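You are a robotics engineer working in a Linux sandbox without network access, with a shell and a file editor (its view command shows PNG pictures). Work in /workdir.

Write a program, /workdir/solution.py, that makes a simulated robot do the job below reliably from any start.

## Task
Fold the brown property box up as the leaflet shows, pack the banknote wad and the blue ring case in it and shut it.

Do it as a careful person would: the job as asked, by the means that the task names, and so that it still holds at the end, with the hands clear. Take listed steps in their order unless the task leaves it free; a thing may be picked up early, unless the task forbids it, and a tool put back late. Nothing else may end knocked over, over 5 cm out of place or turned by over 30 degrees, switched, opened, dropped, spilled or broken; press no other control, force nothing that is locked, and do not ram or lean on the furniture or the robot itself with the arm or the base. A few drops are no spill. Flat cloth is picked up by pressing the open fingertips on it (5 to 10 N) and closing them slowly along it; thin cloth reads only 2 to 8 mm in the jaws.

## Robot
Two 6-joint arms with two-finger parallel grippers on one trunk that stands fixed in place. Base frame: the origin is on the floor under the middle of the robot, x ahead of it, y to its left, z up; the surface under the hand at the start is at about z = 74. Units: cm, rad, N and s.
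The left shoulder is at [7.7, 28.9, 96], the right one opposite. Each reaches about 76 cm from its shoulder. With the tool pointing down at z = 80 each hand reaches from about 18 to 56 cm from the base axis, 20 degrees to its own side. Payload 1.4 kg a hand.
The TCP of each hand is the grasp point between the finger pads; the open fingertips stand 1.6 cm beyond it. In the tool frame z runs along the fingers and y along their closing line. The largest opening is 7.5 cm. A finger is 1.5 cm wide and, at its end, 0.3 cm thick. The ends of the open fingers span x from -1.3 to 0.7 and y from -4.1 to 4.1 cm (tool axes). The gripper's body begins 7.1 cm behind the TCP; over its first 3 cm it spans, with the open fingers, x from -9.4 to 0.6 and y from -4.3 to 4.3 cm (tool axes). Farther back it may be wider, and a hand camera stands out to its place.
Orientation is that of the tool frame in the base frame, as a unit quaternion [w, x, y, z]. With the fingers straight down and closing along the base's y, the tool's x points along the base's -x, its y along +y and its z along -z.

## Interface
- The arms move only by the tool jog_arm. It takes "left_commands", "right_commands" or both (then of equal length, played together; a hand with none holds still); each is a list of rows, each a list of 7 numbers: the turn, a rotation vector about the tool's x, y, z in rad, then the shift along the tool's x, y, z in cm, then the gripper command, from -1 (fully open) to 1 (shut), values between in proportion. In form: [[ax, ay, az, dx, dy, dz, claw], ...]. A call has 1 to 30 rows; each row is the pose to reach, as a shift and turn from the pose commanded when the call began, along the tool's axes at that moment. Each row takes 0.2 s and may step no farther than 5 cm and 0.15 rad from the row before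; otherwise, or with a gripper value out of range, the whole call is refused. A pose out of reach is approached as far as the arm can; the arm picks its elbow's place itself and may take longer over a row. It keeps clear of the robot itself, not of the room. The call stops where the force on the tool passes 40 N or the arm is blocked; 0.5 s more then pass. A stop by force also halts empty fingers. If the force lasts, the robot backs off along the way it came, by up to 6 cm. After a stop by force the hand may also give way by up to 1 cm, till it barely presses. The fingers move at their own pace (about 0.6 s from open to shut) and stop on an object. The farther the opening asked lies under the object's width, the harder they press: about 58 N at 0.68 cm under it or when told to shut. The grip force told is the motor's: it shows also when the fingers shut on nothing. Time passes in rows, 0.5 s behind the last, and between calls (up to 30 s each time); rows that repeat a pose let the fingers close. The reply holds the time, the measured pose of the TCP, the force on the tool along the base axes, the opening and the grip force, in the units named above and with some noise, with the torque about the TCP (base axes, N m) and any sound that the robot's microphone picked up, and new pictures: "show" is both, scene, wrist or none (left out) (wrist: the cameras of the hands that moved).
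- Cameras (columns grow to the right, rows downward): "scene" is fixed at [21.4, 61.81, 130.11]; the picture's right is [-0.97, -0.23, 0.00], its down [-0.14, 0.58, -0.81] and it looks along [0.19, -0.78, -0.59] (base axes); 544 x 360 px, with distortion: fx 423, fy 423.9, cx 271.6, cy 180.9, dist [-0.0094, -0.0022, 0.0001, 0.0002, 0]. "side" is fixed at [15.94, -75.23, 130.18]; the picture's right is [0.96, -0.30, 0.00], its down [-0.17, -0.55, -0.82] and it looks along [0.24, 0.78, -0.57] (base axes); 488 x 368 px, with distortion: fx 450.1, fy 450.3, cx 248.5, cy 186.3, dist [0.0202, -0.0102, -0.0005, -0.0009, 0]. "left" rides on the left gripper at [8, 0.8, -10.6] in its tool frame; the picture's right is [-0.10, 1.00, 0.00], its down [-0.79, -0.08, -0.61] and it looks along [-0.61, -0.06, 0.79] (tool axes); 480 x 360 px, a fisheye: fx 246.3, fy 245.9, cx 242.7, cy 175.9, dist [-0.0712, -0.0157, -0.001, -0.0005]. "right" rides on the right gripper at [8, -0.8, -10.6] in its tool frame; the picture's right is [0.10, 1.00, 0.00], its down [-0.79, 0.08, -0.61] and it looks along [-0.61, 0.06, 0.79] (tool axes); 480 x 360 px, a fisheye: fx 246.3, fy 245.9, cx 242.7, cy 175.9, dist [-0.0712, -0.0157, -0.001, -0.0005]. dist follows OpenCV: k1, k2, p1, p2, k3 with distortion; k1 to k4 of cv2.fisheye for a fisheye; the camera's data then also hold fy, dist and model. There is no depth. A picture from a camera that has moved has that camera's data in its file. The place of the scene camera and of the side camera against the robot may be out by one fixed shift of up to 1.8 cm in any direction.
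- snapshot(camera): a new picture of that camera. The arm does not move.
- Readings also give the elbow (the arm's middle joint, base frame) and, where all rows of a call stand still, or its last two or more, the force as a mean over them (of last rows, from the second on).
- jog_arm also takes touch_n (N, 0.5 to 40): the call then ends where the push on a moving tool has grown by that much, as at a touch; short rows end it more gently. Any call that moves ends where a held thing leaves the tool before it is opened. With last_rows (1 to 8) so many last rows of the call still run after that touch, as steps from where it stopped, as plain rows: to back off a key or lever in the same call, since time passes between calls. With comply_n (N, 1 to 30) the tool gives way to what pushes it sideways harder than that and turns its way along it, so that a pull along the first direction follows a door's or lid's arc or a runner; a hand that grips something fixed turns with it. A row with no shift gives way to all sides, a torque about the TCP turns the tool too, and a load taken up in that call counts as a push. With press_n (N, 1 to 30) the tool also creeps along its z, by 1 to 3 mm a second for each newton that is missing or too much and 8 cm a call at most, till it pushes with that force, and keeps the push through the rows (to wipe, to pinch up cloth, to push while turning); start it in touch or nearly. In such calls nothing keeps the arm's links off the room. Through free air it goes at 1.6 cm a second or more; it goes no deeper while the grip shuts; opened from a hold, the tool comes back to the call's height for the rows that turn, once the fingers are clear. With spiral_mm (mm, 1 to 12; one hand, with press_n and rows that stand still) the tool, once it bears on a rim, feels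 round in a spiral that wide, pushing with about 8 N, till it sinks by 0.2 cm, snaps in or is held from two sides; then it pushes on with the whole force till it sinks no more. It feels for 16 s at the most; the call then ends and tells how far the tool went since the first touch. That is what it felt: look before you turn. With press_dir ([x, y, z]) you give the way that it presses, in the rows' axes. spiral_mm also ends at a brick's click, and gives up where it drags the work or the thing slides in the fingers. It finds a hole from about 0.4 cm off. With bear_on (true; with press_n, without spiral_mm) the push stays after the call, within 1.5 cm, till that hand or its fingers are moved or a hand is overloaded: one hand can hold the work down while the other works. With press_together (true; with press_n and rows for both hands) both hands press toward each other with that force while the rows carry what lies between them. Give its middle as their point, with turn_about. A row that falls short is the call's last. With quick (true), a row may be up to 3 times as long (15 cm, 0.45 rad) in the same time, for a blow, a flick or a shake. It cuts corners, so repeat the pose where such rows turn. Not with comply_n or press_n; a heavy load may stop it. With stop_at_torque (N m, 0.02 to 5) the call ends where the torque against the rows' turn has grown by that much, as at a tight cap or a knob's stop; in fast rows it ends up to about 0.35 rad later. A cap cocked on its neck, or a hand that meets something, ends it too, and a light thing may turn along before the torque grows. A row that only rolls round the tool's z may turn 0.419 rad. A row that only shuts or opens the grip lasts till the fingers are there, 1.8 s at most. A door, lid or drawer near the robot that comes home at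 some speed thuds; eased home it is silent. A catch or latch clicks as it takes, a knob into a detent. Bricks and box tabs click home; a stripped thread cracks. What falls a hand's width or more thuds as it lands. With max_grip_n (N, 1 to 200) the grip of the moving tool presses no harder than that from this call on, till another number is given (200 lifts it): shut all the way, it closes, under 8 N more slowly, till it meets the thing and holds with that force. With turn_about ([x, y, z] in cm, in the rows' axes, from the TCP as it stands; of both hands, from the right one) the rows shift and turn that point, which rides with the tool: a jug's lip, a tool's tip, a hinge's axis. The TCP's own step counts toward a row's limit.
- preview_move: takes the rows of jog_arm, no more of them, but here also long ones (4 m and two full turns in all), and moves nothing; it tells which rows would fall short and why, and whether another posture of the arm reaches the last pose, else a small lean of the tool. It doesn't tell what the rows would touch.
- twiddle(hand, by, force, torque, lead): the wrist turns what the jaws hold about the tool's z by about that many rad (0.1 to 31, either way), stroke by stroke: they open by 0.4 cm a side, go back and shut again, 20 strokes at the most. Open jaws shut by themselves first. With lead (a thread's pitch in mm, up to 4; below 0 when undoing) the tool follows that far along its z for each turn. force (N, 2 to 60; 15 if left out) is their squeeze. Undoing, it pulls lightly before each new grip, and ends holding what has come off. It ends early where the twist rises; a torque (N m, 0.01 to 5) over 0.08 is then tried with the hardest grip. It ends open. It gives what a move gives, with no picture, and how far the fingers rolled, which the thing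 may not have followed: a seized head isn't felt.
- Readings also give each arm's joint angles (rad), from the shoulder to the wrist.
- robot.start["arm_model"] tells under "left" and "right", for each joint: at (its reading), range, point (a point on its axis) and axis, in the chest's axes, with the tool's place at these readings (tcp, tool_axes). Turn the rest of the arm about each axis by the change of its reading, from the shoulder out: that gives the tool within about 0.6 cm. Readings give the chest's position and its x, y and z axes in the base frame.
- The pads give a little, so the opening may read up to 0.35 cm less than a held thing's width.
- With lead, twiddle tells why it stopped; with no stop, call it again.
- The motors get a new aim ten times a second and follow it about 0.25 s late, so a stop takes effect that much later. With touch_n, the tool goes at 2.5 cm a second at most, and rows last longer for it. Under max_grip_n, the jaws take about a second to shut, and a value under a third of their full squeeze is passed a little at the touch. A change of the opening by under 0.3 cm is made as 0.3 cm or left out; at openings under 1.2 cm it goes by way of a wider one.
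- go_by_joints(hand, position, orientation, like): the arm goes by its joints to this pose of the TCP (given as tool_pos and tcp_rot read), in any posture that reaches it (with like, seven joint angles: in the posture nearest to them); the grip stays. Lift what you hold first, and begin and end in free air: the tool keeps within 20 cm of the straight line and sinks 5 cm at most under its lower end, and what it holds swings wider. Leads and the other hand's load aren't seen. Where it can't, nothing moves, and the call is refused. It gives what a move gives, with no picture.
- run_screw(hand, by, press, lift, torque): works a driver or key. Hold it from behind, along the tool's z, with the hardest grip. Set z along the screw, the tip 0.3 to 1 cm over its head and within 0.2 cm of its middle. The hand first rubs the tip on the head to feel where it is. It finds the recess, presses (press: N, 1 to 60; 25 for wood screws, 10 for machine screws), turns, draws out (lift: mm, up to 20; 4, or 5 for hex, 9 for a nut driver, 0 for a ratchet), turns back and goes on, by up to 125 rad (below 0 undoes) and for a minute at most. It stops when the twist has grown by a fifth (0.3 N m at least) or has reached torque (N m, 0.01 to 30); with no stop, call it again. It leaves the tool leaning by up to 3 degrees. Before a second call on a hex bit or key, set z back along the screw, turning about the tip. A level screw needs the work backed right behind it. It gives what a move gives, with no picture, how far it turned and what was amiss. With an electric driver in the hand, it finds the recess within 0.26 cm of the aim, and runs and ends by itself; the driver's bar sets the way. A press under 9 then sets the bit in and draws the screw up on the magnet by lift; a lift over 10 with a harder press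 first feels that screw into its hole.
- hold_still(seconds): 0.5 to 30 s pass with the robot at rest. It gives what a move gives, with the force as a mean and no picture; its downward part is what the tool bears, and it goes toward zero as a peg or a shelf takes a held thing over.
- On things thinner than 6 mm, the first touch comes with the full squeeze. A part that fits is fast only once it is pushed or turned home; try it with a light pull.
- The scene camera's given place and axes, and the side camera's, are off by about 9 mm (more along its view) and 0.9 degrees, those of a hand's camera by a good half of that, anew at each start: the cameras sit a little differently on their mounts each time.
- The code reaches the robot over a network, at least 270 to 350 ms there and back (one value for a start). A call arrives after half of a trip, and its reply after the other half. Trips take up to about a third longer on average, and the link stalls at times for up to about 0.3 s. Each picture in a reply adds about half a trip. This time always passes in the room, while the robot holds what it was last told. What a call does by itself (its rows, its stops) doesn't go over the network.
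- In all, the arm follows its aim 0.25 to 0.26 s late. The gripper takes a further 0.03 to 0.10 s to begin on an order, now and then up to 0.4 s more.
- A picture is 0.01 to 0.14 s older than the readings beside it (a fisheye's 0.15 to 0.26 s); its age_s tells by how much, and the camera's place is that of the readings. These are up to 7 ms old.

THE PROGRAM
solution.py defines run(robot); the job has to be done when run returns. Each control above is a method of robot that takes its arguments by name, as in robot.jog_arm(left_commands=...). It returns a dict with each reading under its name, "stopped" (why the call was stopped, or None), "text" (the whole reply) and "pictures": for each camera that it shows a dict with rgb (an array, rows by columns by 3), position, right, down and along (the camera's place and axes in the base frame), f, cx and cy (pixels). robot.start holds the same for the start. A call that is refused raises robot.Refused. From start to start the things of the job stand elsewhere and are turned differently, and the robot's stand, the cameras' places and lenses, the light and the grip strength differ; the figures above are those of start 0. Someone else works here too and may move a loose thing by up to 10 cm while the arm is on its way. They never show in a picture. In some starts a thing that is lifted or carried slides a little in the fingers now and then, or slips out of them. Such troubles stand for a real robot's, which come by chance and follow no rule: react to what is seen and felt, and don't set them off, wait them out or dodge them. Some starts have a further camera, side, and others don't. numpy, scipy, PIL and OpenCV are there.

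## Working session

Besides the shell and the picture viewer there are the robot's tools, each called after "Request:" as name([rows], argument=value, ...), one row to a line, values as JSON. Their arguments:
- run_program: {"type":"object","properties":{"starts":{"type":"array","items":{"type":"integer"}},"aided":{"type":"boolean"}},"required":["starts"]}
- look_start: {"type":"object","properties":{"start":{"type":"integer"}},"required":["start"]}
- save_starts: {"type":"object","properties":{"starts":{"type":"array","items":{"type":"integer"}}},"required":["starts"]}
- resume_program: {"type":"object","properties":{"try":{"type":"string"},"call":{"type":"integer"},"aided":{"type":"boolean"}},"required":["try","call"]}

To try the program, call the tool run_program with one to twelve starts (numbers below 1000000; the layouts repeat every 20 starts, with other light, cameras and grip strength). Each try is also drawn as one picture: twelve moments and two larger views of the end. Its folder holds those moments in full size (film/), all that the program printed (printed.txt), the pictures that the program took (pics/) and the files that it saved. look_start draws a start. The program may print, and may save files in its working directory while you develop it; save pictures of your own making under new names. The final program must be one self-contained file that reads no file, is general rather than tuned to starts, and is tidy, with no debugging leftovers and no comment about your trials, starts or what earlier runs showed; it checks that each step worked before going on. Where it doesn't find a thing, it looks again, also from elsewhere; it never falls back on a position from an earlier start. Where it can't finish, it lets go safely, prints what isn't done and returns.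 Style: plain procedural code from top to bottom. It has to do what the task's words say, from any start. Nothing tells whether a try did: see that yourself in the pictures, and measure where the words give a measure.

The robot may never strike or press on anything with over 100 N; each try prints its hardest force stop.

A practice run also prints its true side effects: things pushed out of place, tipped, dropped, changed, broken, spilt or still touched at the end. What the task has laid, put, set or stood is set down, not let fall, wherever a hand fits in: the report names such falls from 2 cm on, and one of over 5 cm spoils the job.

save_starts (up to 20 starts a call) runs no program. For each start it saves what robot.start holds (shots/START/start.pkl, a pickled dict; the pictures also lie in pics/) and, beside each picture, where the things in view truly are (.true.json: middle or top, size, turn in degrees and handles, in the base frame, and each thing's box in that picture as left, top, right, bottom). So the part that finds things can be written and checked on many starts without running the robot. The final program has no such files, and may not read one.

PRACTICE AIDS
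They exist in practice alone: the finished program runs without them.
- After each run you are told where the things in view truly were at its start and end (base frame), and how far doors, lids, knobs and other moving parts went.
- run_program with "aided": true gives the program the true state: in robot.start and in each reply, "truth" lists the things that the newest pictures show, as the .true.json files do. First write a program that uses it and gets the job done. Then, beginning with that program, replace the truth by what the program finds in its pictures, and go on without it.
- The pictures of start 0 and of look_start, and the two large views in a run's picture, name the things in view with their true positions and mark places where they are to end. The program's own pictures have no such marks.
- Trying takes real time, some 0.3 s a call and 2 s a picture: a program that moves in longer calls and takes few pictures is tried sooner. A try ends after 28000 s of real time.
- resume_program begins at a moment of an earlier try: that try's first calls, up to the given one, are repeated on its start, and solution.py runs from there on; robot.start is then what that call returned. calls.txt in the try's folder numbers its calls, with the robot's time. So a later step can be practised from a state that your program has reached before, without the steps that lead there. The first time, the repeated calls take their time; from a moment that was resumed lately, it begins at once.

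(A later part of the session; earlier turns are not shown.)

View /workdir/runs/086_start2003/film.png

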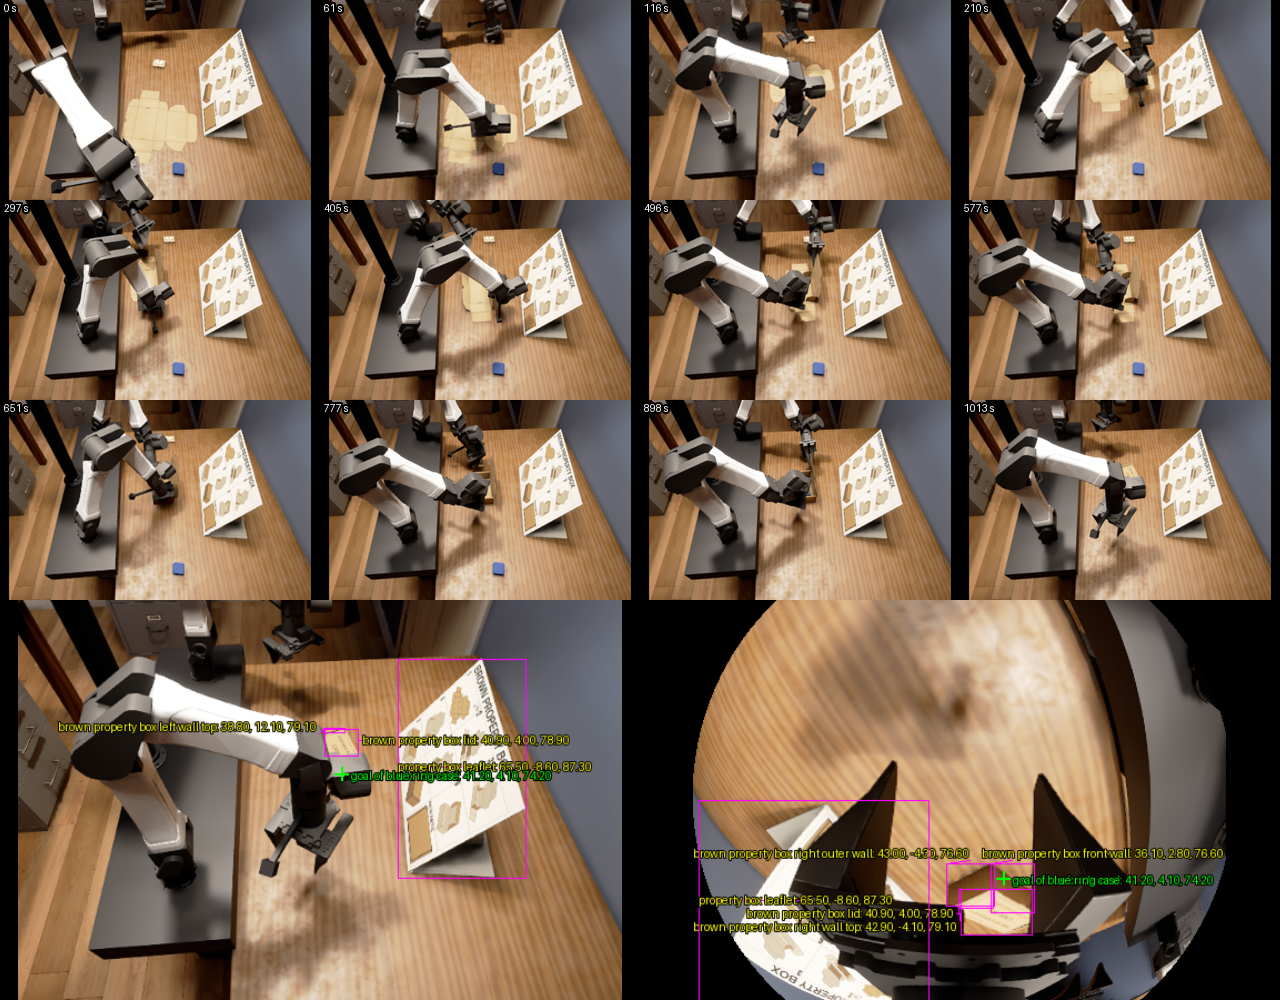

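Request:
run_program(starts=[2010,2011,2012,2013,2014,2015,2016,2017,2018,2019])

```text
start 2010: the program ran to its end; ended at 994 s after 463 calls; force stops 1, the hardest at 40 N; side effects: none; picture: runs/087_start2010/film.png
truly, at the start (base frame, cm): brown property box middle [40.6, -7.8, 74.1], turned -108.0 degrees; banknote wad middle [50.8, 20.9, 74.9], turned 100.0 degrees; brown property box inside top [41.0, -7.9, 74.2], turned -108.0 degrees; blue ring case middle [49.7, -38.1, 75.2], turned 87.0 degrees; brown property box right inner wall middle [35.4, -23.5, 74.1], turned to -0.0 degrees (shut 90.0, open 0.0); brown property box right wall top middle [36.3, -20.9, 74.1], turned to -0.0 degrees (shut 90.0, open 0.0)
truly, at the end (base frame, cm): brown property box left wall top middle [39.8, 12.4, 79.1], turned to 93.2 degrees (shut 90.0, open 0.0); brown property box left outer wall middle [39.7, 12.6, 76.6], turned to 89.5 degrees (shut 90.0, open 0.0); brown property box left lid wing middle [39.9, 11.3, 77.1], turned to 103.3 degrees (shut 90.0, open 0.0); brown property box lid middle [41.7, 4.2, 78.9], turned to 91.1 degrees (shut 90.0, open 0.0); brown property box front wall middle [36.9, 3.1, 76.6], turned to 89.1 degrees (shut 90.0, open 0.0); brown property box tuck flap middle [37.1, 3.1, 76.5], turned to 88.3 degrees (shut 90.0, open 0.0); brown property box right wall top middle [43.6, -3.9, 79.1], turned to 94.1 degrees (shut 90.0, open 0.0); brown property box right outer wall middle [43.7, -4.2, 76.6], turned to 89.5 degrees (shut 90.0, open 0.0); brown property box right inner wall middle [43.6, -3.7, 76.6], turned to 85.1 degrees (shut 90.0, open 0.0)
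truly, parts that move: brown property box right inner wall turns from 90 (shut) to 0 (open) degrees: -0 at the start, -0 to 112.9 on the way, 85.1 at the end; brown property box right wall top turns from 90 (shut) to 0 (open) degrees: -0 at the start, -0.3 to 95.9 on the way, 94.1 at the end; brown property box right front ear turns from 90 (shut) to 0 (open) degrees: -0 at the start, -0 to 172 on the way, 89.4 at the end; brown property box right outer wall turns from 90 (shut) to 0 (open) degrees: -0 at the start, -0.1 to 90.6 on the way, 89.5 at the end; brown property box right back ear turns from 90 (shut) to 0 (open) degrees: 0 at the start, -20.9 to 170.4 on the way, 89.4 at the end; brown property box front wall turns from 90 (shut) to 0 (open) degrees: 0 at the start, 0 to 89.5 on the way, 89.1 at the end; brown property box left front ear turns from 90 (shut) to 0 (open) degrees: -0 at the start, -0 to 169.4 on the way, 89.4 at the end; brown property box left inner wall turns from 90 (shut) to 0 (open) degrees: -0 at the start, -0 to 109.4 on the way, 86 at the end
The box is folded, packed and shut.

start 2011: the program ran to its end; ended at 1010 s after 466 calls; force stops 0; side effects: none; picture: runs/087_start2011/film.png
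truly, at the start (base frame, cm): brown property box middle [37.8, -10.2, 74.1], turned -91.0 degrees; banknote wad middle [52.8, 23.2, 74.9], turned -58.0 degrees; brown property box inside top [38.2, -10.2, 74.2], turned -91.0 degrees; blue ring case middle [45.7, -34.1, 75.2], turned 108.0 degrees; brown property box left inner wall middle [38.2, 6.3, 74.1], turned to -0.0 degrees (shut 90.0, open 0.0); brown property box left wall top middle [38.1, 3.6, 74.1], turned to -0.0 degrees (shut 90.0, open 0.0); brown property box left front ear middle [30.9, 0.4, 74.1], turned to -0.0 degrees (shut 90.0, open 0.0); brown property box left outer wall middle [38.1, 0.9, 74.1], turned to -0.0 degrees (shut 90.0, open 0.0); brown property box left back ear middle [45.2, 0.0, 74.1], turned to 0.0 degrees (shut 90.0, open 0.0); brown property box front wall middle [30.5, -10.0, 74.1], turned to 0.0 degrees (shut 90.0, open 0.0); brown property box left lid wing middle [52.8, -1.0, 74.1], turned to 0.0 degrees (shut 90.0, open 0.0); brown property box back wall middle [45.2, -10.4, 74.1], turned to -0.0 degrees (shut 90.0, open 0.0); brown property box lid middle [52.4, -10.6, 74.1], turned to -0.0 degrees (shut 90.0, open 0.0); brown property box right inner wall middle [37.4, -26.7, 74.1], turned to -0.0 degrees (shut 90.0, open 0.0); brown property box right front ear middle [30.4, -20.5, 74.1], turned to -0.0 degrees (shut 90.0, open 0.0); brown property box right outer wall middle [37.6, -21.3, 74.1], turned to -0.0 degrees (shut 90.0, open 0.0)
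truly, at the end (base frame, cm): brown property box left wall top middle [40.0, 11.9, 79.1], turned to 94.8 degrees (shut 90.0, open 0.0); brown property box left outer wall middle [40.0, 12.1, 76.6], turned to 89.5 degrees (shut 90.0, open 0.0); brown property box left lid wing middle [40.2, 10.9, 77.1], turned to 103.3 degrees (shut 90.0, open 0.0); brown property box lid middle [42.0, 3.8, 78.9], turned to 91.4 degrees (shut 90.0, open 0.0); brown property box front wall middle [37.3, 2.6, 76.6], turned to 89.3 degrees (shut 90.0, open 0.0); brown property box tuck flap middle [37.5, 2.6, 76.5], turned to 88.0 degrees (shut 90.0, open 0.0); brown property box right wall top middle [44.0, -4.4, 79.1], turned to 87.5 degrees (shut 90.0, open 0.0); brown property box right outer wall middle [44.0, -4.6, 76.6], turned to 89.5 degrees (shut 90.0, open 0.0); brown property box right inner wall middle [43.9, -4.1, 76.7], turned to 91.7 degrees (shut 90.0, open 0.0)
truly, parts that move: brown property box left inner wall turns from 90 (shut) to 0 (open) degrees: -0 at the start, -0 to 108.2 on the way, 84.4 at the end; brown property box left wall top turns from 90 (shut) to 0 (open) degrees: -0 at the start, -0 to 103.5 on the way, 94.8 at the end; brown property box left front ear turns from 90 (shut) to 0 (open) degrees: -0 at the start, -0 to 169.8 on the way, 89.4 at the end; brown property box left outer wall turns from 90 (shut) to 0 (open) degrees: -0 at the start, -0 to 90.5 on the way, 89.5 at the end; brown property box left back ear turns from 90 (shut) to 0 (open) degrees: 0 at the start, -23.5 to 169 on the way, 89.4 at the end; brown property box front wall turns from 90 (shut) to 0 (open) degrees: 0 at the start, 0 to 89.5 on the way, 89.3 at the end; brown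 property box left lid wing turns from 90 (shut) to 0 (open) degrees: 0 at the start, -26.7 to 172 on the way, 103.3 at the end; brown property box back wall turns from 90 (shut) to 0 (open) degrees: -0 at the start, -0 to 151.5 on the way, 91 at the end
The box is folded, packed and shut.

start 2012: the program ran to its end; ended at 1021 s after 474 calls; force stops 0; side effects: none; picture: runs/087_start2012/film.png
truly, at the start (base frame, cm): brown property box middle [27.4, 13.1, 74.1], turned -84.0 degrees; banknote wad middle [36.2, 35.5, 74.9], turned 19.0 degrees; brown property box inside top [27.8, 13.1, 74.2], turned -84.0 degrees; blue ring case middle [40.3, -24.3, 75.2], turned 68.0 degrees; brown property box left back ear middle [33.5, 24.2, 74.1], turned to 0.0 degrees (shut 90.0, open 0.0); brown property box left outer wall middle [26.2, 24.1, 74.1], turned to -0.0 degrees (shut 90.0, open 0.0); brown property box left wall top middle [26.0, 26.9, 74.1], turned to -0.0 degrees (shut 90.0, open 0.0); brown property box left inner wall middle [25.7, 29.5, 74.1], turned to -0.0 degrees (shut 90.0, open 0.0); brown property box left lid wing middle [41.1, 24.2, 74.1], turned to 0.0 degrees (shut 90.0, open 0.0); brown property box back wall middle [34.8, 13.9, 74.1], turned to -0.0 degrees (shut 90.0, open 0.0); brown property box left front ear middle [19.2, 22.7, 74.1], turned to -0.0 degrees (shut 90.0, open 0.0); brown property box lid middle [41.9, 14.7, 74.1], turned to -0.0 degrees (shut 90.0, open 0.0); brown property box front wall middle [20.2, 12.3, 74.1], turned to 0.0 degrees (shut 90.0, open 0.0); brown property box tuck flap middle [48.8, 15.4, 74.1], turned to -0.0 degrees (shut 90.0, open 0.0); brown property box right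 back ear middle [35.7, 3.5, 74.1], turned to 0.0 degrees (shut 90.0, open 0.0); brown property box right outer wall middle [28.6, 2.1, 74.1], turned to -0.0 degrees (shut 90.0, open 0.0)
truly, at the end (base frame, cm): brown property box left wall top middle [38.9, 12.1, 79.1], turned to 93.9 degrees (shut 90.0, open 0.0); brown property box left outer wall middle [38.9, 12.4, 76.6], turned to 89.5 degrees (shut 90.0, open 0.0); brown property box left lid wing middle [39.2, 11.1, 77.1], turned to 103.3 degrees (shut 90.0, open 0.0); brown property box lid middle [40.9, 4.0, 78.9], turned to 91.5 degrees (shut 90.0, open 0.0); brown property box front wall middle [36.2, 2.9, 76.6], turned to 89.4 degrees (shut 90.0, open 0.0); brown property box tuck flap middle [36.4, 2.9, 76.5], turned to 88.0 degrees (shut 90.0, open 0.0); brown property box right wall top middle [42.9, -4.2, 79.1], turned to 93.4 degrees (shut 90.0, open 0.0); brown property box right outer wall middle [42.9, -4.4, 76.6], turned to 89.5 degrees (shut 90.0, open 0.0); brown property box right inner wall middle [42.8, -3.9, 76.6], turned to 85.7 degrees (shut 90.0, open 0.0)
truly, parts that move: brown property box left back ear turns from 90 (shut) to 0 (open) degrees: 0 at the start, -23.3 to 168.1 on the way, 89.9 at the end; brown property box left outer wall turns from 90 (shut) to 0 (open) degrees: -0 at the start, -0 to 90.6 on the way, 89.5 at the end; brown property box left wall top turns from 90 (shut) to 0 (open) degrees: -0 at the start, -0 to 103.6 on the way, 93.9 at the end; brown property box left inner wall turns from 90 (shut) to 0 (open) degrees: -0 at the start, -0 to 108 on the way, 85.3 at the end; brown property box left lid wing turns from 90 (shut) to 0 (open) degrees: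 0 at the start, -26.3 to 172 on the way, 103.3 at the end; brown property box back wall turns from 90 (shut) to 0 (open) degrees: -0 at the start, -0 to 148.9 on the way, 91 at the end; brown property box left front ear turns from 90 (shut) to 0 (open) degrees: -0 at the start, -0 to 171.3 on the way, 89.4 at the end; brown property box lid turns from 90 (shut) to 0 (open) degrees: -0 at the start, -2.1 to 91.5 on the way, 91.5 at the end
The box is folded, packed and shut.

start 2013: the program ran to its end; ended at 1071 s after 496 calls; force stops 0; side effects: none; picture: runs/087_start2013/film.png
truly, at the start (base frame, cm): brown property box middle [31.1, -2.1, 74.1], turned -105.0 degrees; banknote wad middle [44.8, 27.8, 74.9], turned 92.0 degrees; brown property box inside top [31.5, -2.2, 74.2], turned -105.0 degrees; blue ring case middle [43.9, -28.7, 75.2], turned 85.0 degrees; brown property box right outer wall middle [28.3, -12.8, 74.1], turned to -0.0 degrees (shut 90.0, open 0.0); brown property box right wall top middle [27.6, -15.5, 74.1], turned to -0.0 degrees (shut 90.0, open 0.0); brown property box right back ear middle [35.4, -14.0, 74.1], turned to 0.0 degrees (shut 90.0, open 0.0); brown property box right inner wall middle [26.9, -18.0, 74.1], turned to -0.0 degrees (shut 90.0, open 0.0); brown property box right front ear middle [21.5, -10.3, 74.1], turned to -0.0 degrees (shut 90.0, open 0.0); brown property box back wall middle [38.2, -3.9, 74.1], turned to -0.0 degrees (shut 90.0, open 0.0); brown property box right lid wing middle [42.9, -15.1, 74.1], turned to 0.0 degrees (shut 90.0, open 0.0); brown property box left front ear middle [26.8, 9.8, 74.1], turned to -0.0 degrees (shut 90.0, open 0.0); brown property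 box front wall middle [24.0, -0.2, 74.1], turned to 0.0 degrees (shut 90.0, open 0.0); brown property box left outer wall middle [33.9, 8.7, 74.1], turned to -0.0 degrees (shut 90.0, open 0.0); brown property box lid middle [45.2, -5.8, 74.1], turned to -0.0 degrees (shut 90.0, open 0.0); brown property box left wall top middle [34.6, 11.3, 74.1], turned to -0.0 degrees (shut 90.0, open 0.0)
truly, at the end (base frame, cm): brown property box left wall top middle [39.7, 13.2, 79.1], turned to 93.8 degrees (shut 90.0, open 0.0); brown property box left outer wall middle [39.6, 13.4, 76.6], turned to 89.5 degrees (shut 90.0, open 0.0); brown property box left lid wing middle [39.9, 12.2, 77.1], turned to 103.3 degrees (shut 90.0, open 0.0); brown property box lid middle [41.7, 5.1, 78.9], turned to 91.5 degrees (shut 90.0, open 0.0); brown property box front wall middle [37.0, 3.9, 76.6], turned to 89.3 degrees (shut 90.0, open 0.0); brown property box tuck flap middle [37.2, 3.9, 76.5], turned to 88.0 degrees (shut 90.0, open 0.0); brown property box right wall top middle [43.7, -3.0, 79.1], turned to 87.4 degrees (shut 90.0, open 0.0); brown property box right outer wall middle [43.8, -3.2, 76.6], turned to 89.5 degrees (shut 90.0, open 0.0); brown property box right inner wall middle [43.7, -2.7, 76.7], turned to 91.8 degrees (shut 90.0, open 0.0)
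truly, parts that move: brown property box right outer wall turns from 90 (shut) to 0 (open) degrees: -0 at the start, -0.2 to 90.6 on the way, 89.5 at the end; brown property box right wall top turns from 90 (shut) to 0 (open) degrees: -0 at the start, -0.3 to 92.6 on the way, 87.4 at the end; brown property box right back ear turns from 90 (shut) to 0 (open) degrees: 0 at the start, -22.6 to 172 on the way, 89.4 at the end; brown property box right inner wall turns from 90 (shut) to 0 (open) degrees: -0 at the start, -0 to 108.4 on the way, 91.8 at the end; brown property box right front ear turns from 90 (shut) to 0 (open) degrees: -0 at the start, -0 to 170.1 on the way, 89.4 at the end; brown property box back wall turns from 90 (shut) to 0 (open) degrees: -0 at the start, -0 to 151.5 on the way, 91 at the end; brown property box right lid wing turns from 90 (shut) to 0 (open) degrees: 0 at the start, 0 to 172 on the way, 103.3 at the end; brown property box left front ear turns from 90 (shut) to 0 (open) degrees: -0 at the start, -0 to 168 on the way, 89.4 at the end
The box is folded, packed and shut.

start 2014: the program ran to its end; ended at 1040 s after 474 calls; force stops 1, the hardest at 40 N; side effects: none; picture: runs/087_start2014/film.png
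truly, at the start (base frame, cm): brown property box middle [35.3, -15.0, 74.1], turned -109.0 degrees; banknote wad middle [47.6, 11.7, 74.9], turned -168.0 degrees; brown property box inside top [35.6, -15.1, 74.2], turned -109.0 degrees; blue ring case middle [43.6, -44.7, 75.2], turned 83.0 degrees; brown property box right inner wall middle [29.9, -30.6, 74.1], turned to -0.0 degrees (shut 90.0, open 0.0); brown property box right wall top middle [30.8, -28.0, 74.1], turned to -0.0 degrees (shut 90.0, open 0.0); brown property box right back ear middle [38.7, -27.1, 74.1], turned to 0.0 degrees (shut 90.0, open 0.0); brown property box right outer wall middle [31.7, -25.4, 74.1], turned to -0.0 degrees (shut 90.0, open 0.0); brown property box right lid wing middle [46.1, -28.8, 74.1], turned to 0.0 degrees (shut 90.0, open 0.0); brown property box right front ear middle [25.1, -22.5, 74.1], turned to -0.0 degrees (shut 90.0, open 0.0); brown property box back wall middle [42.2, -17.4, 74.1], turned to -0.0 degrees (shut 90.0, open 0.0); brown property box lid middle [49.1, -19.7, 74.1], turned to -0.0 degrees (shut 90.0, open 0.0); brown property box tuck flap middle [55.6, -22.0, 74.1], turned to -0.0 degrees (shut 90.0, open 0.0); brown property box front wall middle [28.3, -12.6, 74.1], turned to 0.0 degrees (shut 90.0, open 0.0); brown property box left back ear middle [45.4, -7.4, 74.1], turned to 0.0 degrees (shut 90.0, open 0.0); brown property box left lid wing middle [52.3, -10.7, 74.1], turned to 0.0 degrees (shut 90.0, open 0.0)
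truly, at the end (base frame, cm): brown property box left wall top middle [40.1, 13.4, 79.1], turned to 92.5 degrees (shut 90.0, open 0.0); brown property box left outer wall middle [40.0, 13.6, 76.6], turned to 89.5 degrees (shut 90.0, open 0.0); brown property box left lid wing middle [40.3, 12.4, 77.1], turned to 103.2 degrees (shut 90.0, open 0.0); brown property box lid middle [42.1, 5.3, 78.9], turned to 91.1 degrees (shut 90.0, open 0.0); brown property box front wall middle [37.3, 4.1, 76.6], turned to 89.1 degrees (shut 90.0, open 0.0); brown property box tuck flap middle [37.5, 4.1, 76.5], turned to 88.4 degrees (shut 90.0, open 0.0); brown property box right wall top middle [44.1, -2.8, 79.1], turned to 92.1 degrees (shut 90.0, open 0.0); brown property box right outer wall middle [44.2, -3.1, 76.6], turned to 89.5 degrees (shut 90.0, open 0.0); brown property box right inner wall middle [44.0, -2.6, 76.7], turned to 87.0 degrees (shut 90.0, open 0.0); property box leaflet middle [70.6, -16.0, 87.3], turned -78.0 degrees
truly, parts that move: brown property box right inner wall turns from 90 (shut) to 0 (open) degrees: -0 at the start, -0 to 109.4 on the way, 87 at the end; brown property box right wall top turns from 90 (shut) to 0 (open) degrees: -0 at the start, -0.3 to 94.5 on the way, 92.1 at the end; brown property box right back ear turns from 90 (shut) to 0 (open) degrees: 0 at the start, -23.5 to 169.5 on the way, 89.4 at the end; brown property box right outer wall turns from 90 (shut) to 0 (open) degrees: -0 at the start, -0.2 to 90.6 on the way, 89.5 at the end; brown property box right lid wing turns from 90 (shut) to 0 (open) degrees: 0 at the start, -0.6 to 172 on the way, 103.3 at the end; brown property box right front ear turns from 90 (shut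) to 0 (open) degrees: -0 at the start, -0 to 168.3 on the way, 89.4 at the end; brown property box back wall turns from 90 (shut) to 0 (open) degrees: -0 at the start, -0 to 151.7 on the way, 91.4 at the end; brown property box lid turns from 90 (shut) to 0 (open) degrees: -0 at the start, -1.8 to 91.1 on the way, 91.1 at the end
The box is folded, packed and shut.

start 2015: the program ran to its end; ended at 1082 s after 481 calls; force stops 0; side effects: none; picture: runs/087_start2015/film.png
truly, at the start (base frame, cm): brown property box middle [31.6, -12.9, 74.1], turned -61.0 degrees; banknote wad middle [37.9, 12.3, 74.9], turned 8.0 degrees; brown property box inside top [31.9, -12.7, 74.2], turned -61.0 degrees; blue ring case middle [36.9, -39.9, 75.2], turned 98.0 degrees; brown property box right front ear middle [30.3, -25.5, 74.1], turned to -0.0 degrees (shut 90.0, open 0.0); brown property box right outer wall middle [36.9, -22.7, 74.1], turned to -0.0 degrees (shut 90.0, open 0.0); brown property box right wall top middle [38.2, -25.1, 74.1], turned to -0.0 degrees (shut 90.0, open 0.0); brown property box right inner wall middle [39.5, -27.4, 74.1], turned to -0.0 degrees (shut 90.0, open 0.0); brown property box front wall middle [25.2, -16.4, 74.1], turned to 0.0 degrees (shut 90.0, open 0.0); brown property box right back ear middle [42.9, -18.6, 74.1], turned to 0.0 degrees (shut 90.0, open 0.0); brown property box back wall middle [38.1, -9.4, 74.1], turned to -0.0 degrees (shut 90.0, open 0.0); brown property box left front ear middle [20.3, -7.2, 74.1], turned to -0.0 degrees (shut 90.0, open 0.0); brown property box left outer wall middle [26.3, -3.2, 74.1], turned to -0.0 degrees (shut 90.0, open 0.0); brown property box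 right lid wing middle [49.1, -14.3, 74.1], turned to 0.0 degrees (shut 90.0, open 0.0); brown property box lid middle [44.4, -5.9, 74.1], turned to -0.0 degrees (shut 90.0, open 0.0); brown property box left wall top middle [25.0, -0.8, 74.1], turned to -0.0 degrees (shut 90.0, open 0.0)
truly, at the end (base frame, cm): brown property box left wall top middle [39.3, 11.9, 79.1], turned to 95.1 degrees (shut 90.0, open 0.0); brown property box left outer wall middle [39.2, 12.2, 76.6], turned to 89.5 degrees (shut 90.0, open 0.0); brown property box left lid wing middle [39.4, 10.9, 77.1], turned to 103.3 degrees (shut 90.0, open 0.0); brown property box lid middle [41.1, 3.8, 78.9], turned to 91.2 degrees (shut 90.0, open 0.0); brown property box front wall middle [36.3, 2.7, 76.6], turned to 89.2 degrees (shut 90.0, open 0.0); brown property box tuck flap middle [36.5, 2.7, 76.5], turned to 88.3 degrees (shut 90.0, open 0.0); brown property box right wall top middle [42.9, -4.4, 79.1], turned to 92.9 degrees (shut 90.0, open 0.0); brown property box right outer wall middle [43.0, -4.6, 76.6], turned to 89.5 degrees (shut 90.0, open 0.0); brown property box right inner wall middle [42.9, -4.1, 76.6], turned to 86.3 degrees (shut 90.0, open 0.0); brown property box back wall middle [45.8, 4.8, 76.6], turned to 91.3 degrees (shut 90.0, open 0.0); property box leaflet middle [66.3, -16.0, 87.3], turned -81.0 degrees
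truly, parts that move: brown property box right front ear turns from 90 (shut) to 0 (open) degrees: -0 at the start, -0 to 168.4 on the way, 89.4 at the end; brown property box right outer wall turns from 90 (shut) to 0 (open) degrees: -0 at the start, -0.2 to 90.6 on the way, 89.5 at the end; brown property box right wall top turns from 90 (shut) to 0 (open) degrees: -0 at the start, -0.3 to 95 on the way, 92.9 at the end; brown property box right inner wall turns from 90 (shut) to 0 (open) degrees: -0 at the start, -0 to 110.1 on the way, 86.3 at the end; brown property box front wall turns from 90 (shut) to 0 (open) degrees: 0 at the start, 0 to 89.5 on the way, 89.2 at the end; brown property box right back ear turns from 90 (shut) to 0 (open) degrees: 0 at the start, -22.4 to 169.7 on the way, 89.4 at the end; brown property box back wall turns from 90 (shut) to 0 (open) degrees: -0 at the start, -0 to 151 on the way, 91.3 at the end; brown property box left front ear turns from 90 (shut) to 0 (open) degrees: -0 at the start, -0 to 171.9 on the way, 89.4 at the end
The box is folded, packed and shut.

start 2016: the program ran to its end; ended at 1030 s after 472 calls; force stops 1, the hardest at 40 N; side effects: none; picture: runs/087_start2016/film.png
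truly, at the start (base frame, cm): brown property box middle [49.6, -8.9, 74.1], turned -58.0 degrees; banknote wad middle [58.0, 23.6, 74.9], turned 155.0 degrees; brown property box inside top [50.0, -8.7, 74.2], turned -58.0 degrees; blue ring case middle [58.9, -32.4, 75.2], turned 85.0 degrees; brown property box right front ear middle [49.1, -21.5, 74.1], turned to -0.0 degrees (shut 90.0, open 0.0)
truly, at the end (base frame, cm): brown property box left wall top middle [38.8, 11.9, 79.1], turned to 91.6 degrees (shut 90.0, open 0.0); brown property box left outer wall middle [38.8, 12.1, 76.6], turned to 89.5 degrees (shut 90.0, open 0.0); brown property box left inner wall middle [38.9, 11.6, 76.7], turned to 87.5 degrees (shut 90.0, open 0.0); brown property box left lid wing middle [39.0, 10.9, 77.1], turned to 103.3 degrees (shut 90.0, open 0.0); brown property box lid middle [40.7, 3.7, 78.9], turned to 91.2 degrees (shut 90.0, open 0.0); brown property box front wall middle [35.9, 2.7, 76.6], turned to 89.2 degrees (shut 90.0, open 0.0); brown property box tuck flap middle [36.1, 2.7, 76.5], turned to 88.3 degrees (shut 90.0, open 0.0); brown property box right wall top middle [42.5, -4.5, 79.1], turned to 88.2 degrees (shut 90.0, open 0.0); brown property box right outer wall middle [42.5, -4.7, 76.6], turned to 89.5 degrees (shut 90.0, open 0.0); brown property box right inner wall middle [42.4, -4.2, 76.7], turned to 91.0 degrees (shut 90.0, open 0.0)
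truly, parts that move: brown property box right front ear turns from 90 (shut) to 0 (open) degrees: -0 at the start, -0 to 168 on the way, 89.4 at the end; brown property box front wall turns from 90 (shut) to 0 (open) degrees: 0 at the start, -0.1 to 89.5 on the way, 89.2 at the end; brown property box left front ear turns from 90 (shut) to 0 (open) degrees: -0 at the start, -0 to 170.6 on the way, 89.4 at the end; brown property box left inner wall turns from 90 (shut) to 0 (open) degrees: -0 at the start, -0 to 108.5 on the way, 87.5 at the end; brown property box left wall top turns from 90 (shut) to 0 (open) degrees: -0 at the start, -0 to 103.1 on the way, 91.6 at the end; brown property box left outer wall turns from 90 (shut) to 0 (open) degrees: -0 at the start, -0 to 90.6 on the way, 89.5 at the end; brown property box left back ear turns from 90 (shut) to 0 (open) degrees: 0 at the start, -21.9 to 172 on the way, 89.4 at the end; brown property box right outer wall turns from 90 (shut) to 0 (open) degrees: -0 at the start, -0 to 90.6 on the way, 89.5 at the end
The box is folded, packed and shut.

start 2017: the program ran to its end; ended at 1090 s after 484 calls; force stops 0; side effects: none; picture: runs/087_start2017/film.png
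truly, at the start (base frame, cm): brown property box middle [41.9, -18.0, 74.1], turned -112.0 degrees; banknote wad middle [52.8, 17.3, 74.9], turned -48.0 degrees; brown property box inside top [42.3, -18.2, 74.2], turned -112.0 degrees; blue ring case middle [55.4, -43.8, 75.2], turned 79.0 degrees; brown property box right inner wall middle [35.7, -33.3, 74.1], turned to -0.0 degrees (shut 90.0, open 0.0); brown property box right wall top middle [36.7, -30.8, 74.1], turned to -0.0 degrees (shut 90.0, open 0.0); brown property box right outer wall middle [37.7, -28.3, 74.1], turned to -0.0 degrees (shut 90.0, open 0.0); brown property box right front ear middle [31.3, -24.9, 74.1], turned to -0.0 degrees (shut 90.0, open 0.0); brown property box right back ear middle [44.6, -30.4, 74.1], turned to 0.0 degrees (shut 90.0, open 0.0); brown property box right lid wing middle [51.9, -32.5, 74.1], turned to 0.0 degrees (shut 90.0, open 0.0); brown property box front wall middle [35.1, -15.3, 74.1], turned to 0.0 degrees (shut 90.0, open 0.0); brown property box back wall middle [48.7, -20.8, 74.1], turned to -0.0 degrees (shut 90.0, open 0.0); brown property box lid middle [55.4, -23.5, 74.1], turned to -0.0 degrees (shut 90.0, open 0.0); brown property box tuck flap middle [61.8, -26.2, 74.1], turned to -0.0 degrees (shut 90.0, open 0.0); brown property box left outer wall middle [46.1, -7.7, 74.1], turned to -0.0 degrees (shut 90.0, open 0.0); brown property box left front ear middle [39.2, -5.7, 74.1], turned to -0.0 degrees (shut 90.0, open 0.0)
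truly, at the end (base frame, cm): brown property box left wall top middle [39.6, 12.3, 79.1], turned to 93.2 degrees (shut 90.0, open 0.0); brown property box left outer wall middle [39.5, 12.6, 76.6], turned to 89.5 degrees (shut 90.0, open 0.0); brown property box left lid wing middle [39.8, 11.3, 77.1], turned to 103.3 degrees (shut 90.0, open 0.0); brown property box lid middle [41.8, 4.3, 78.9], turned to 91.5 degrees (shut 90.0, open 0.0); brown property box front wall middle [37.1, 3.0, 76.6], turned to 89.3 degrees (shut 90.0, open 0.0); brown property box tuck flap middle [37.3, 3.0, 76.5], turned to 88.0 degrees (shut 90.0, open 0.0); brown property box right wall top middle [43.9, -3.8, 79.1], turned to 89.1 degrees (shut 90.0, open 0.0); brown property box back wall middle [46.4, 5.5, 76.6], turned to 91.0 degrees (shut 90.0, open 0.0); brown property box right outer wall middle [44.0, -4.1, 76.6], turned to 89.4 degrees (shut 90.0, open 0.0); brown property box right inner wall middle [43.9, -3.6, 76.7], turned to 90.1 degrees (shut 90.0, open 0.0)
truly, parts that move: brown property box right inner wall turns from 90 (shut) to 0 (open) degrees: -0 at the start, -0 to 112.3 on the way, 90.1 at the end; brown property box right wall top turns from 90 (shut) to 0 (open) degrees: -0 at the start, -0.2 to 91.7 on the way, 89.1 at the end; brown property box right outer wall turns from 90 (shut) to 0 (open) degrees: -0 at the start, -0.1 to 90.6 on the way, 89.4 at the end; brown property box right front ear turns from 90 (shut) to 0 (open) degrees: -0 at the start, -0 to 170.2 on the way, 89.4 at the end; brown property box right back ear turns from 90 (shut) to 0 (open) degrees: 0 at the start, -23.1 to 165 on the way, 89.4 at the end; brown property box right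 lid wing turns from 90 (shut) to 0 (open) degrees: 0 at the start, -0.9 to 172 on the way, 103.3 at the end; brown property box front wall turns from 90 (shut) to 0 (open) degrees: 0 at the start, 0 to 90 on the way, 89.3 at the end; brown property box back wall turns from 90 (shut) to 0 (open) degrees: -0 at the start, -0.1 to 151.6 on the way, 91 at the end
The box is folded, packed and shut.

start 2018: the program ran to its end; ended at 1051 s after 490 calls; force stops 0; side effects: none; picture: runs/087_start2018/film.png
truly, at the start (base frame, cm): brown property box middle [33.1, -3.2, 74.1], turned -58.0 degrees; banknote wad middle [46.9, 32.8, 74.9], turned -123.0 degrees; brown property box inside top [33.5, -3.0, 74.2], turned -58.0 degrees; blue ring case middle [42.0, -26.6, 75.2], turned 114.0 degrees; brown property box left lid wing middle [40.5, 12.7, 74.1], turned to 0.0 degrees (shut 90.0, open 0.0); brown property box left back ear middle [33.7, 9.4, 74.1], turned to 0.0 degrees (shut 90.0, open 0.0); brown property box left inner wall middle [24.4, 10.8, 74.1], turned to -0.0 degrees (shut 90.0, open 0.0); brown property box left wall top middle [25.8, 8.5, 74.1], turned to -0.0 degrees (shut 90.0, open 0.0); brown property box left outer wall middle [27.2, 6.2, 74.1], turned to -0.0 degrees (shut 90.0, open 0.0); brown property box lid middle [45.5, 4.5, 74.1], turned to -0.0 degrees (shut 90.0, open 0.0); brown property box back wall middle [39.4, 0.7, 74.1], turned to -0.0 degrees (shut 90.0, open 0.0); brown property box tuck flap middle [51.4, 8.2, 74.1], turned to -0.0 degrees (shut 90.0, open 0.0); brown property box left front ear middle [21.5, 1.8, 74.1], turned to -0.0 degrees (shut 90.0, open 0.0); brown property box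 right lid wing middle [50.7, -3.5, 74.1], turned to 0.0 degrees (shut 90.0, open 0.0); brown property box front wall middle [26.9, -7.1, 74.1], turned to 0.0 degrees (shut 90.0, open 0.0); brown property box right back ear middle [44.7, -8.2, 74.1], turned to 0.0 degrees (shut 90.0, open 0.0)
truly, at the end (base frame, cm): brown property box left wall top middle [38.9, 12.4, 79.1], turned to 93.8 degrees (shut 90.0, open 0.0); brown property box left outer wall middle [38.9, 12.7, 76.6], turned to 89.5 degrees (shut 90.0, open 0.0); brown property box left inner wall middle [39.0, 12.2, 76.6], turned to 85.4 degrees (shut 90.0, open 0.0); brown property box left lid wing middle [39.1, 11.4, 77.1], turned to 103.3 degrees (shut 90.0, open 0.0); brown property box lid middle [40.9, 4.3, 78.9], turned to 91.5 degrees (shut 90.0, open 0.0); brown property box front wall middle [36.1, 3.1, 76.6], turned to 89.3 degrees (shut 90.0, open 0.0); brown property box tuck flap middle [36.3, 3.2, 76.5], turned to 88.0 degrees (shut 90.0, open 0.0); brown property box right wall top middle [42.8, -3.8, 79.1], turned to 91.9 degrees (shut 90.0, open 0.0); brown property box right outer wall middle [42.9, -4.1, 76.6], turned to 89.5 degrees (shut 90.0, open 0.0); brown property box right inner wall middle [42.8, -3.6, 76.7], turned to 87.3 degrees (shut 90.0, open 0.0)
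truly, parts that move: brown property box left lid wing turns from 90 (shut) to 0 (open) degrees: 0 at the start, -26.3 to 172 on the way, 103.3 at the end; brown property box left back ear turns from 90 (shut) to 0 (open) degrees: 0 at the start, -23.3 to 169.6 on the way, 89.9 at the end; brown property box left inner wall turns from 90 (shut) to 0 (open) degrees: -0 at the start, -0 to 107.6 on the way, 85.4 at the end; brown property box left wall top turns from 90 (shut) to 0 (open) degrees: -0 at the start, -0 to 103.2 on the way, 93.8 at the end; brown property box left outer wall turns from 90 (shut) to 0 (open) degrees: -0 at the start, -0 to 90.6 on the way, 89.5 at the end; brown property box lid turns from 90 (shut) to 0 (open) degrees: -0 at the start, -0.7 to 91.5 on the way, 91.5 at the end; brown property box back wall turns from 90 (shut) to 0 (open) degrees: -0 at the start, -0 to 151.5 on the way, 91 at the end; brown property box tuck flap turns from 90 (shut) to 0 (open) degrees: -0 at the start, -0 to 115.1 on the way, 88 at the end
The box is folded, packed and shut.

start 2019: the program ran to its end; ended at 1023 s after 471 calls; force stops 0; side effects: none; picture: runs/087_start2019/film.png
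truly, at the start (base frame, cm): brown property box middle [33.8, 8.6, 74.1], turned -126.0 degrees; banknote wad middle [46.7, 34.5, 74.9], turned -122.0 degrees; brown property box inside top [34.1, 8.4, 74.2], turned -126.0 degrees; blue ring case middle [39.9, -29.4, 75.2], turned 78.0 degrees; brown property box right back ear middle [33.4, -4.0, 74.1], turned to 0.0 degrees (shut 90.0, open 0.0); brown property box right lid wing middle [39.9, -7.8, 74.1], turned to 0.0 degrees (shut 90.0, open 0.0); brown property box right inner wall middle [24.0, -4.6, 74.1], turned to -0.0 degrees (shut 90.0, open 0.0); brown property box right wall top middle [25.6, -2.5, 74.1], turned to -0.0 degrees (shut 90.0, open 0.0); brown property box right outer wall middle [27.2, -0.3, 74.1], turned to -0.0 degrees (shut 90.0, open 0.0); brown property box left front ear middle [34.2, 21.3, 74.1], turned to -0.0 degrees (shut 90.0, open 0.0); brown property box back wall middle [39.7, 4.3, 74.1], turned to -0.0 degrees (shut 90.0, open 0.0); brown property box left outer wall middle [40.4, 17.6, 74.1], turned to -0.0 degrees (shut 90.0, open 0.0); brown property box left wall top middle [42.0, 19.8, 74.1], turned to -0.0 degrees (shut 90.0, open 0.0); brown property box lid middle [45.5, 0.0, 74.1], turned to -0.0 degrees (shut 90.0, open 0.0); brown property box left inner wall middle [43.6, 21.9, 74.1], turned to -0.0 degrees (shut 90.0, open 0.0); brown property box front wall middle [27.9, 13.0, 74.1], turned to 0.0 degrees (shut 90.0, open 0.0)
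truly, at the end (base frame, cm): brown property box middle [42.2, 3.4, 74.1], turned -77.0 degrees; brown property box left wall top middle [40.4, 11.6, 79.1], turned to 91.2 degrees (shut 90.0, open 0.0); brown property box left outer wall middle [40.3, 11.8, 76.6], turned to 89.5 degrees (shut 90.0, open 0.0); brown property box left lid wing middle [40.5, 10.6, 77.1], turned to 103.3 degrees (shut 90.0, open 0.0); brown property box lid middle [42.2, 3.4, 78.9], turned to 91.2 degrees (shut 90.0, open 0.0); brown property box front wall middle [37.4, 2.4, 76.6], turned to 89.2 degrees (shut 90.0, open 0.0); brown property box tuck flap middle [37.6, 2.4, 76.5], turned to 88.3 degrees (shut 90.0, open 0.0); brown property box right wall top middle [44.0, -4.7, 79.1], turned to 89.5 degrees (shut 90.0, open 0.0); brown property box right outer wall middle [44.1, -5.0, 76.6], turned to 89.5 degrees (shut 90.0, open 0.0); brown property box right inner wall middle [44.0, -4.5, 76.7], turned to 89.6 degrees (shut 90.0, open 0.0); brown property box back wall middle [46.9, 4.5, 76.6], turned to 91.3 degrees (shut 90.0, open 0.0)
truly, parts that move: brown property box right back ear turns from 90 (shut) to 0 (open) degrees: 0 at the start, -20.5 to 171.7 on the way, 89.4 at the end; brown property box right lid wing turns from 90 (shut) to 0 (open) degrees: 0 at the start, -0.4 to 172 on the way, 103.3 at the end; brown property box right inner wall turns from 90 (shut) to 0 (open) degrees: -0 at the start, -0 to 108.3 on the way, 89.6 at the end; brown property box right wall top turns from 90 (shut) to 0 (open) degrees: -0 at the start, -0.3 to 92 on the way, 89.5 at the end; brown property box right outer wall turns from 90 (shut) to 0 (open) degrees: -0 at the start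, -0.5 to 90.6 on the way, 89.5 at the end; brown property box left front ear turns from 90 (shut) to 0 (open) degrees: -0 at the start, -0 to 170.2 on the way, 89.4 at the end; brown property box back wall turns from 90 (shut) to 0 (open) degrees: -0 at the start, -0 to 150.9 on the way, 91.3 at the end; brown property box left outer wall turns from 90 (shut) to 0 (open) degrees: -0 at the start, -0 to 90.6 on the way, 89.5 at the end
The box is folded, packed and shut.
```

```bash
cd /workdir && for d in runs/087_*; do echo "## $d: $(cat $d/printed.txt | tr '\n' '|' | cut -c1-250)"; done; ls runs/087_start2010/pics | grep png | tr '\n' ' '; echo; grep -n "^def " solution.py | sed -n '95,200p' | cut -c1-110
```

```text
## runs/087_start2010: The box is folded, packed and shut.|
## runs/087_start2011: The box is folded, packed and shut.|
## runs/087_start2012: The box is folded, packed and shut.|
## runs/087_start2013: The box is folded, packed and shut.|
## runs/087_start2014: The box is folded, packed and shut.|
## runs/087_start2015: The box is folded, packed and shut.|
## runs/087_start2016: The box is folded, packed and shut.|
## runs/087_start2017: The box is folded, packed and shut.|
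## runs/087_start2018: The box is folded, packed and shut.|
## runs/087_start2019: The box is folded, packed and shut.|
000_left.png 000_right.png 000_scene.png 000_side.png 002_scene.png 003_right.png 004_left.png 005_side.png 007_scene.png 008_right.png 009_left.png 010_side.png 014_left.png 017_left.png 019_left.png 023_right.png 026_right.png 028_right.png 031_left.png 044_left.png 059_left.png 060_right.png 070_left.png 071_right.png 074_left.png 077_left.png 080_left.png 082_left.png 085_left.png 087_left.png 090_left.png 093_right.png 096_right.png 098_right.png 100_right.png 103_right.png 105_right.png 108_right.png 114_scene.png 115_right.png 116_left.png 117_side.png 136_scene.png 137_right.png 138_left.png 139_side.png 151_scene.png 152_right.png 153_left.png 154_side.png 167_scene.png 168_right.png 169_left.png 170_side.png 177_scene.png 178_right.png 179_left.png 180_side.png 189_scene.png 190_right.png 191_left.png 192_side.png 200_scene.png 201_right.png 202_left.png 203_side.png 211_scene.png 212_right.png 213_left.png 214_side.png 228_scene.png 229_right.png 230_left.png 231_side.png 239_scene.png 240_right.png 241_left.png 242_side.png 256_scene.png 257_right.png 258_left.png 259_side.png 266_scene.png 267_right.png 268_left.png 269_side.png 284_scene.png 285_right.png 286_left.png 287_side.png 293_scene.png 294_right.png 295_left.png 296_side.png 311_scene.png 312_right.png 313_left.png 314_side.png 317_scene.png 318_right.png 319_left.png 320_side.png 345_scene.png 346_right.png 347_left.png 348_side.png 355_scene.png 356_right.png 357_left.png 358_side.png 379_scene.png 380_right.png 381_left.png 382_side.png 387_left.png 394_scene.png 395_right.png 396_left.png 397_side.png 407_right.png 415_scene.png 416_right.png 417_left.png 418_side.png 430_scene.png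 431_right.png 432_left.png 433_side.png 448_scene.png 449_right.png 450_left.png 451_side.png 466_scene.png 467_right.png 468_left.png 469_side.png 474_scene.png 475_right.png 476_left.png 477_side.png 498_scene.png 499_right.png 500_left.png 501_side.png 
1048:def map_points(mask):
1053:def coloured(view, name):
1060:def find_leaflet(views):
1076:def off_leaflet(P):
1080:def patches(views, name):
1095:def fit_item(views, name, near):
1103:def find_item(name, views=()):
1117:def mouth(view):
1123:def find_dropped(name):
1136:def obstacles():
1143:def surroundings():
1152:def grip(h, camera, lean, pitch=0.0, yaw=0.0):
1161:def spot(h, u, v, z):
1166:def wanted(h):
1172:def anchor(h):
1178:def lowest(R):
1183:def landing(p, R, gap, force):
1189:def braced(h, points):
1195:def follow(h, points, limit=3.0):
1211:def rise(*hands, height=7):
1219:def let_go(h, gap=3):
1231:def release(h):
1246:def pin(h, u, v, R, gap, force):
1255:def pinch(h, way, hold=None):
1263:def expect(name, low, high):
1273:def best_grasp(name, pitches, widest):
1288:def look_at_item(name):
1303:def carry(h, way, step=2):
1312:def pick(name, pitches=(33,), widest=6):
1332:def set_down(h, base, height, slack=np.inf):
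1343:def put_aside(h):
1355:def parked(name):
1359:def park(name):
1368:def free_berth(h):
1376:def hold_box(h):
1381:def pack(name):
1411:def clear_place(x, nearest, swept):
1422:def plan_places():
1431:def drag_hold(h):
1438:def slide(goal, force):
1454:def lies_at(goal, slack=1.0):
1459:def drag_blank(goal):
1477:def lay_out():
1487:def settle_blank():
1495:def catch_edge(h, R, gap, edge, inward):
1509:def lift_edge(h, gap, leans, force):
1526:def pry_wing(h):
1544:def lid_point(h, a, r, v):
1548:def lift_lid(h):
1572:def raise_back(h):
1591:def flatten_wing(h):
1609:def lid_folds(angle):
1614:def on_lid(h, angle, gap, out=0, push=0):
1621:def hold_lid(h, angle, goal):
1637:def on_front(h, angle, gap, tilt=0, reach=2.4, push=0, lean=35):
1644:def tip_back(h):
1658:def raise_front(h):
1676:def hold_front(h, angle):
1696:def fold_ear(h, wall):
1730:def side_creases(h):
1734:def rolled(h):
1740:def jaws(h, inner, outer):
1746:def in_wall(h, v, lean, gap, push=0, z=1.1):
1751:def rock_wall(h):
1766:def seat_tab(h):
1779:def roll_side(h):
1805:def round_wing(h, a, beyond=0, push=0, fold=None):
1814:def clamp_wing(h):
1824:def clamp_wings():
1835:def unclamp_wing(h):
1841:def fold_wings(h):
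1860:def round_corner(h, lid, tuck, push=0.0):
1871:def fold_tuck(h):
1887:def straddle(h, near, far):
1893:def shut_lid(h):
1906:def press_lid(h):
1913:def is_shut():
1917:def close_box(h):
1934:def begin(robot):
1948:def steps_left():
1971:def clear_hands(keep=False):
1985:def recover(creases, keep):
1993:def work():
2012:def run(robot):
```

```bash
cd /workdir && cat > montage_final.py <<'E'
import glob, os, sys, re, cv2, numpy as np
runs=sorted(glob.glob('runs/086_*')+glob.glob('runs/087_*'))
packed=[]; ends=[]
for d in runs:
    names=sorted(os.path.basename(p) for p in glob.glob(d+'/pics/*.png'))
    idx=[(int(n[:3]),n[4:-4]) for n in names]
    scenes=[i for i,c in idx if c=='scene']
    lone=[i for i,c in idx if c in('left','right') and not any(0<i-s<=3 for s in scenes)]
    after=[s for s in scenes if s>max(lone)][0]
    for lst,s in((packed,after),(ends,scenes[-1])):
        cam=sys.argv[1] if lst is packed else sys.argv[2]
        k=[i for i,c in idx if c==cam and 0<=i-s<=3][0]
        im=cv2.imread(f'{d}/pics/{k:03d}_{cam}.png'); im=cv2.resize(im,(360,270),interpolation=cv2.INTER_AREA)
        cv2.putText(im,d[-4:],(4,18),0,0.6,(0,255,0),2); lst.append(im)
for lst,n in((packed,'m_packed.png'),(ends,'m_end.png')):
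    cv2.imwrite('/tmp/'+n,np.vstack([np.hstack(lst[i:i+5]) for i in range(0,20,5)]))
E
python3 montage_final.py right scene
```

```text
(no output)
```

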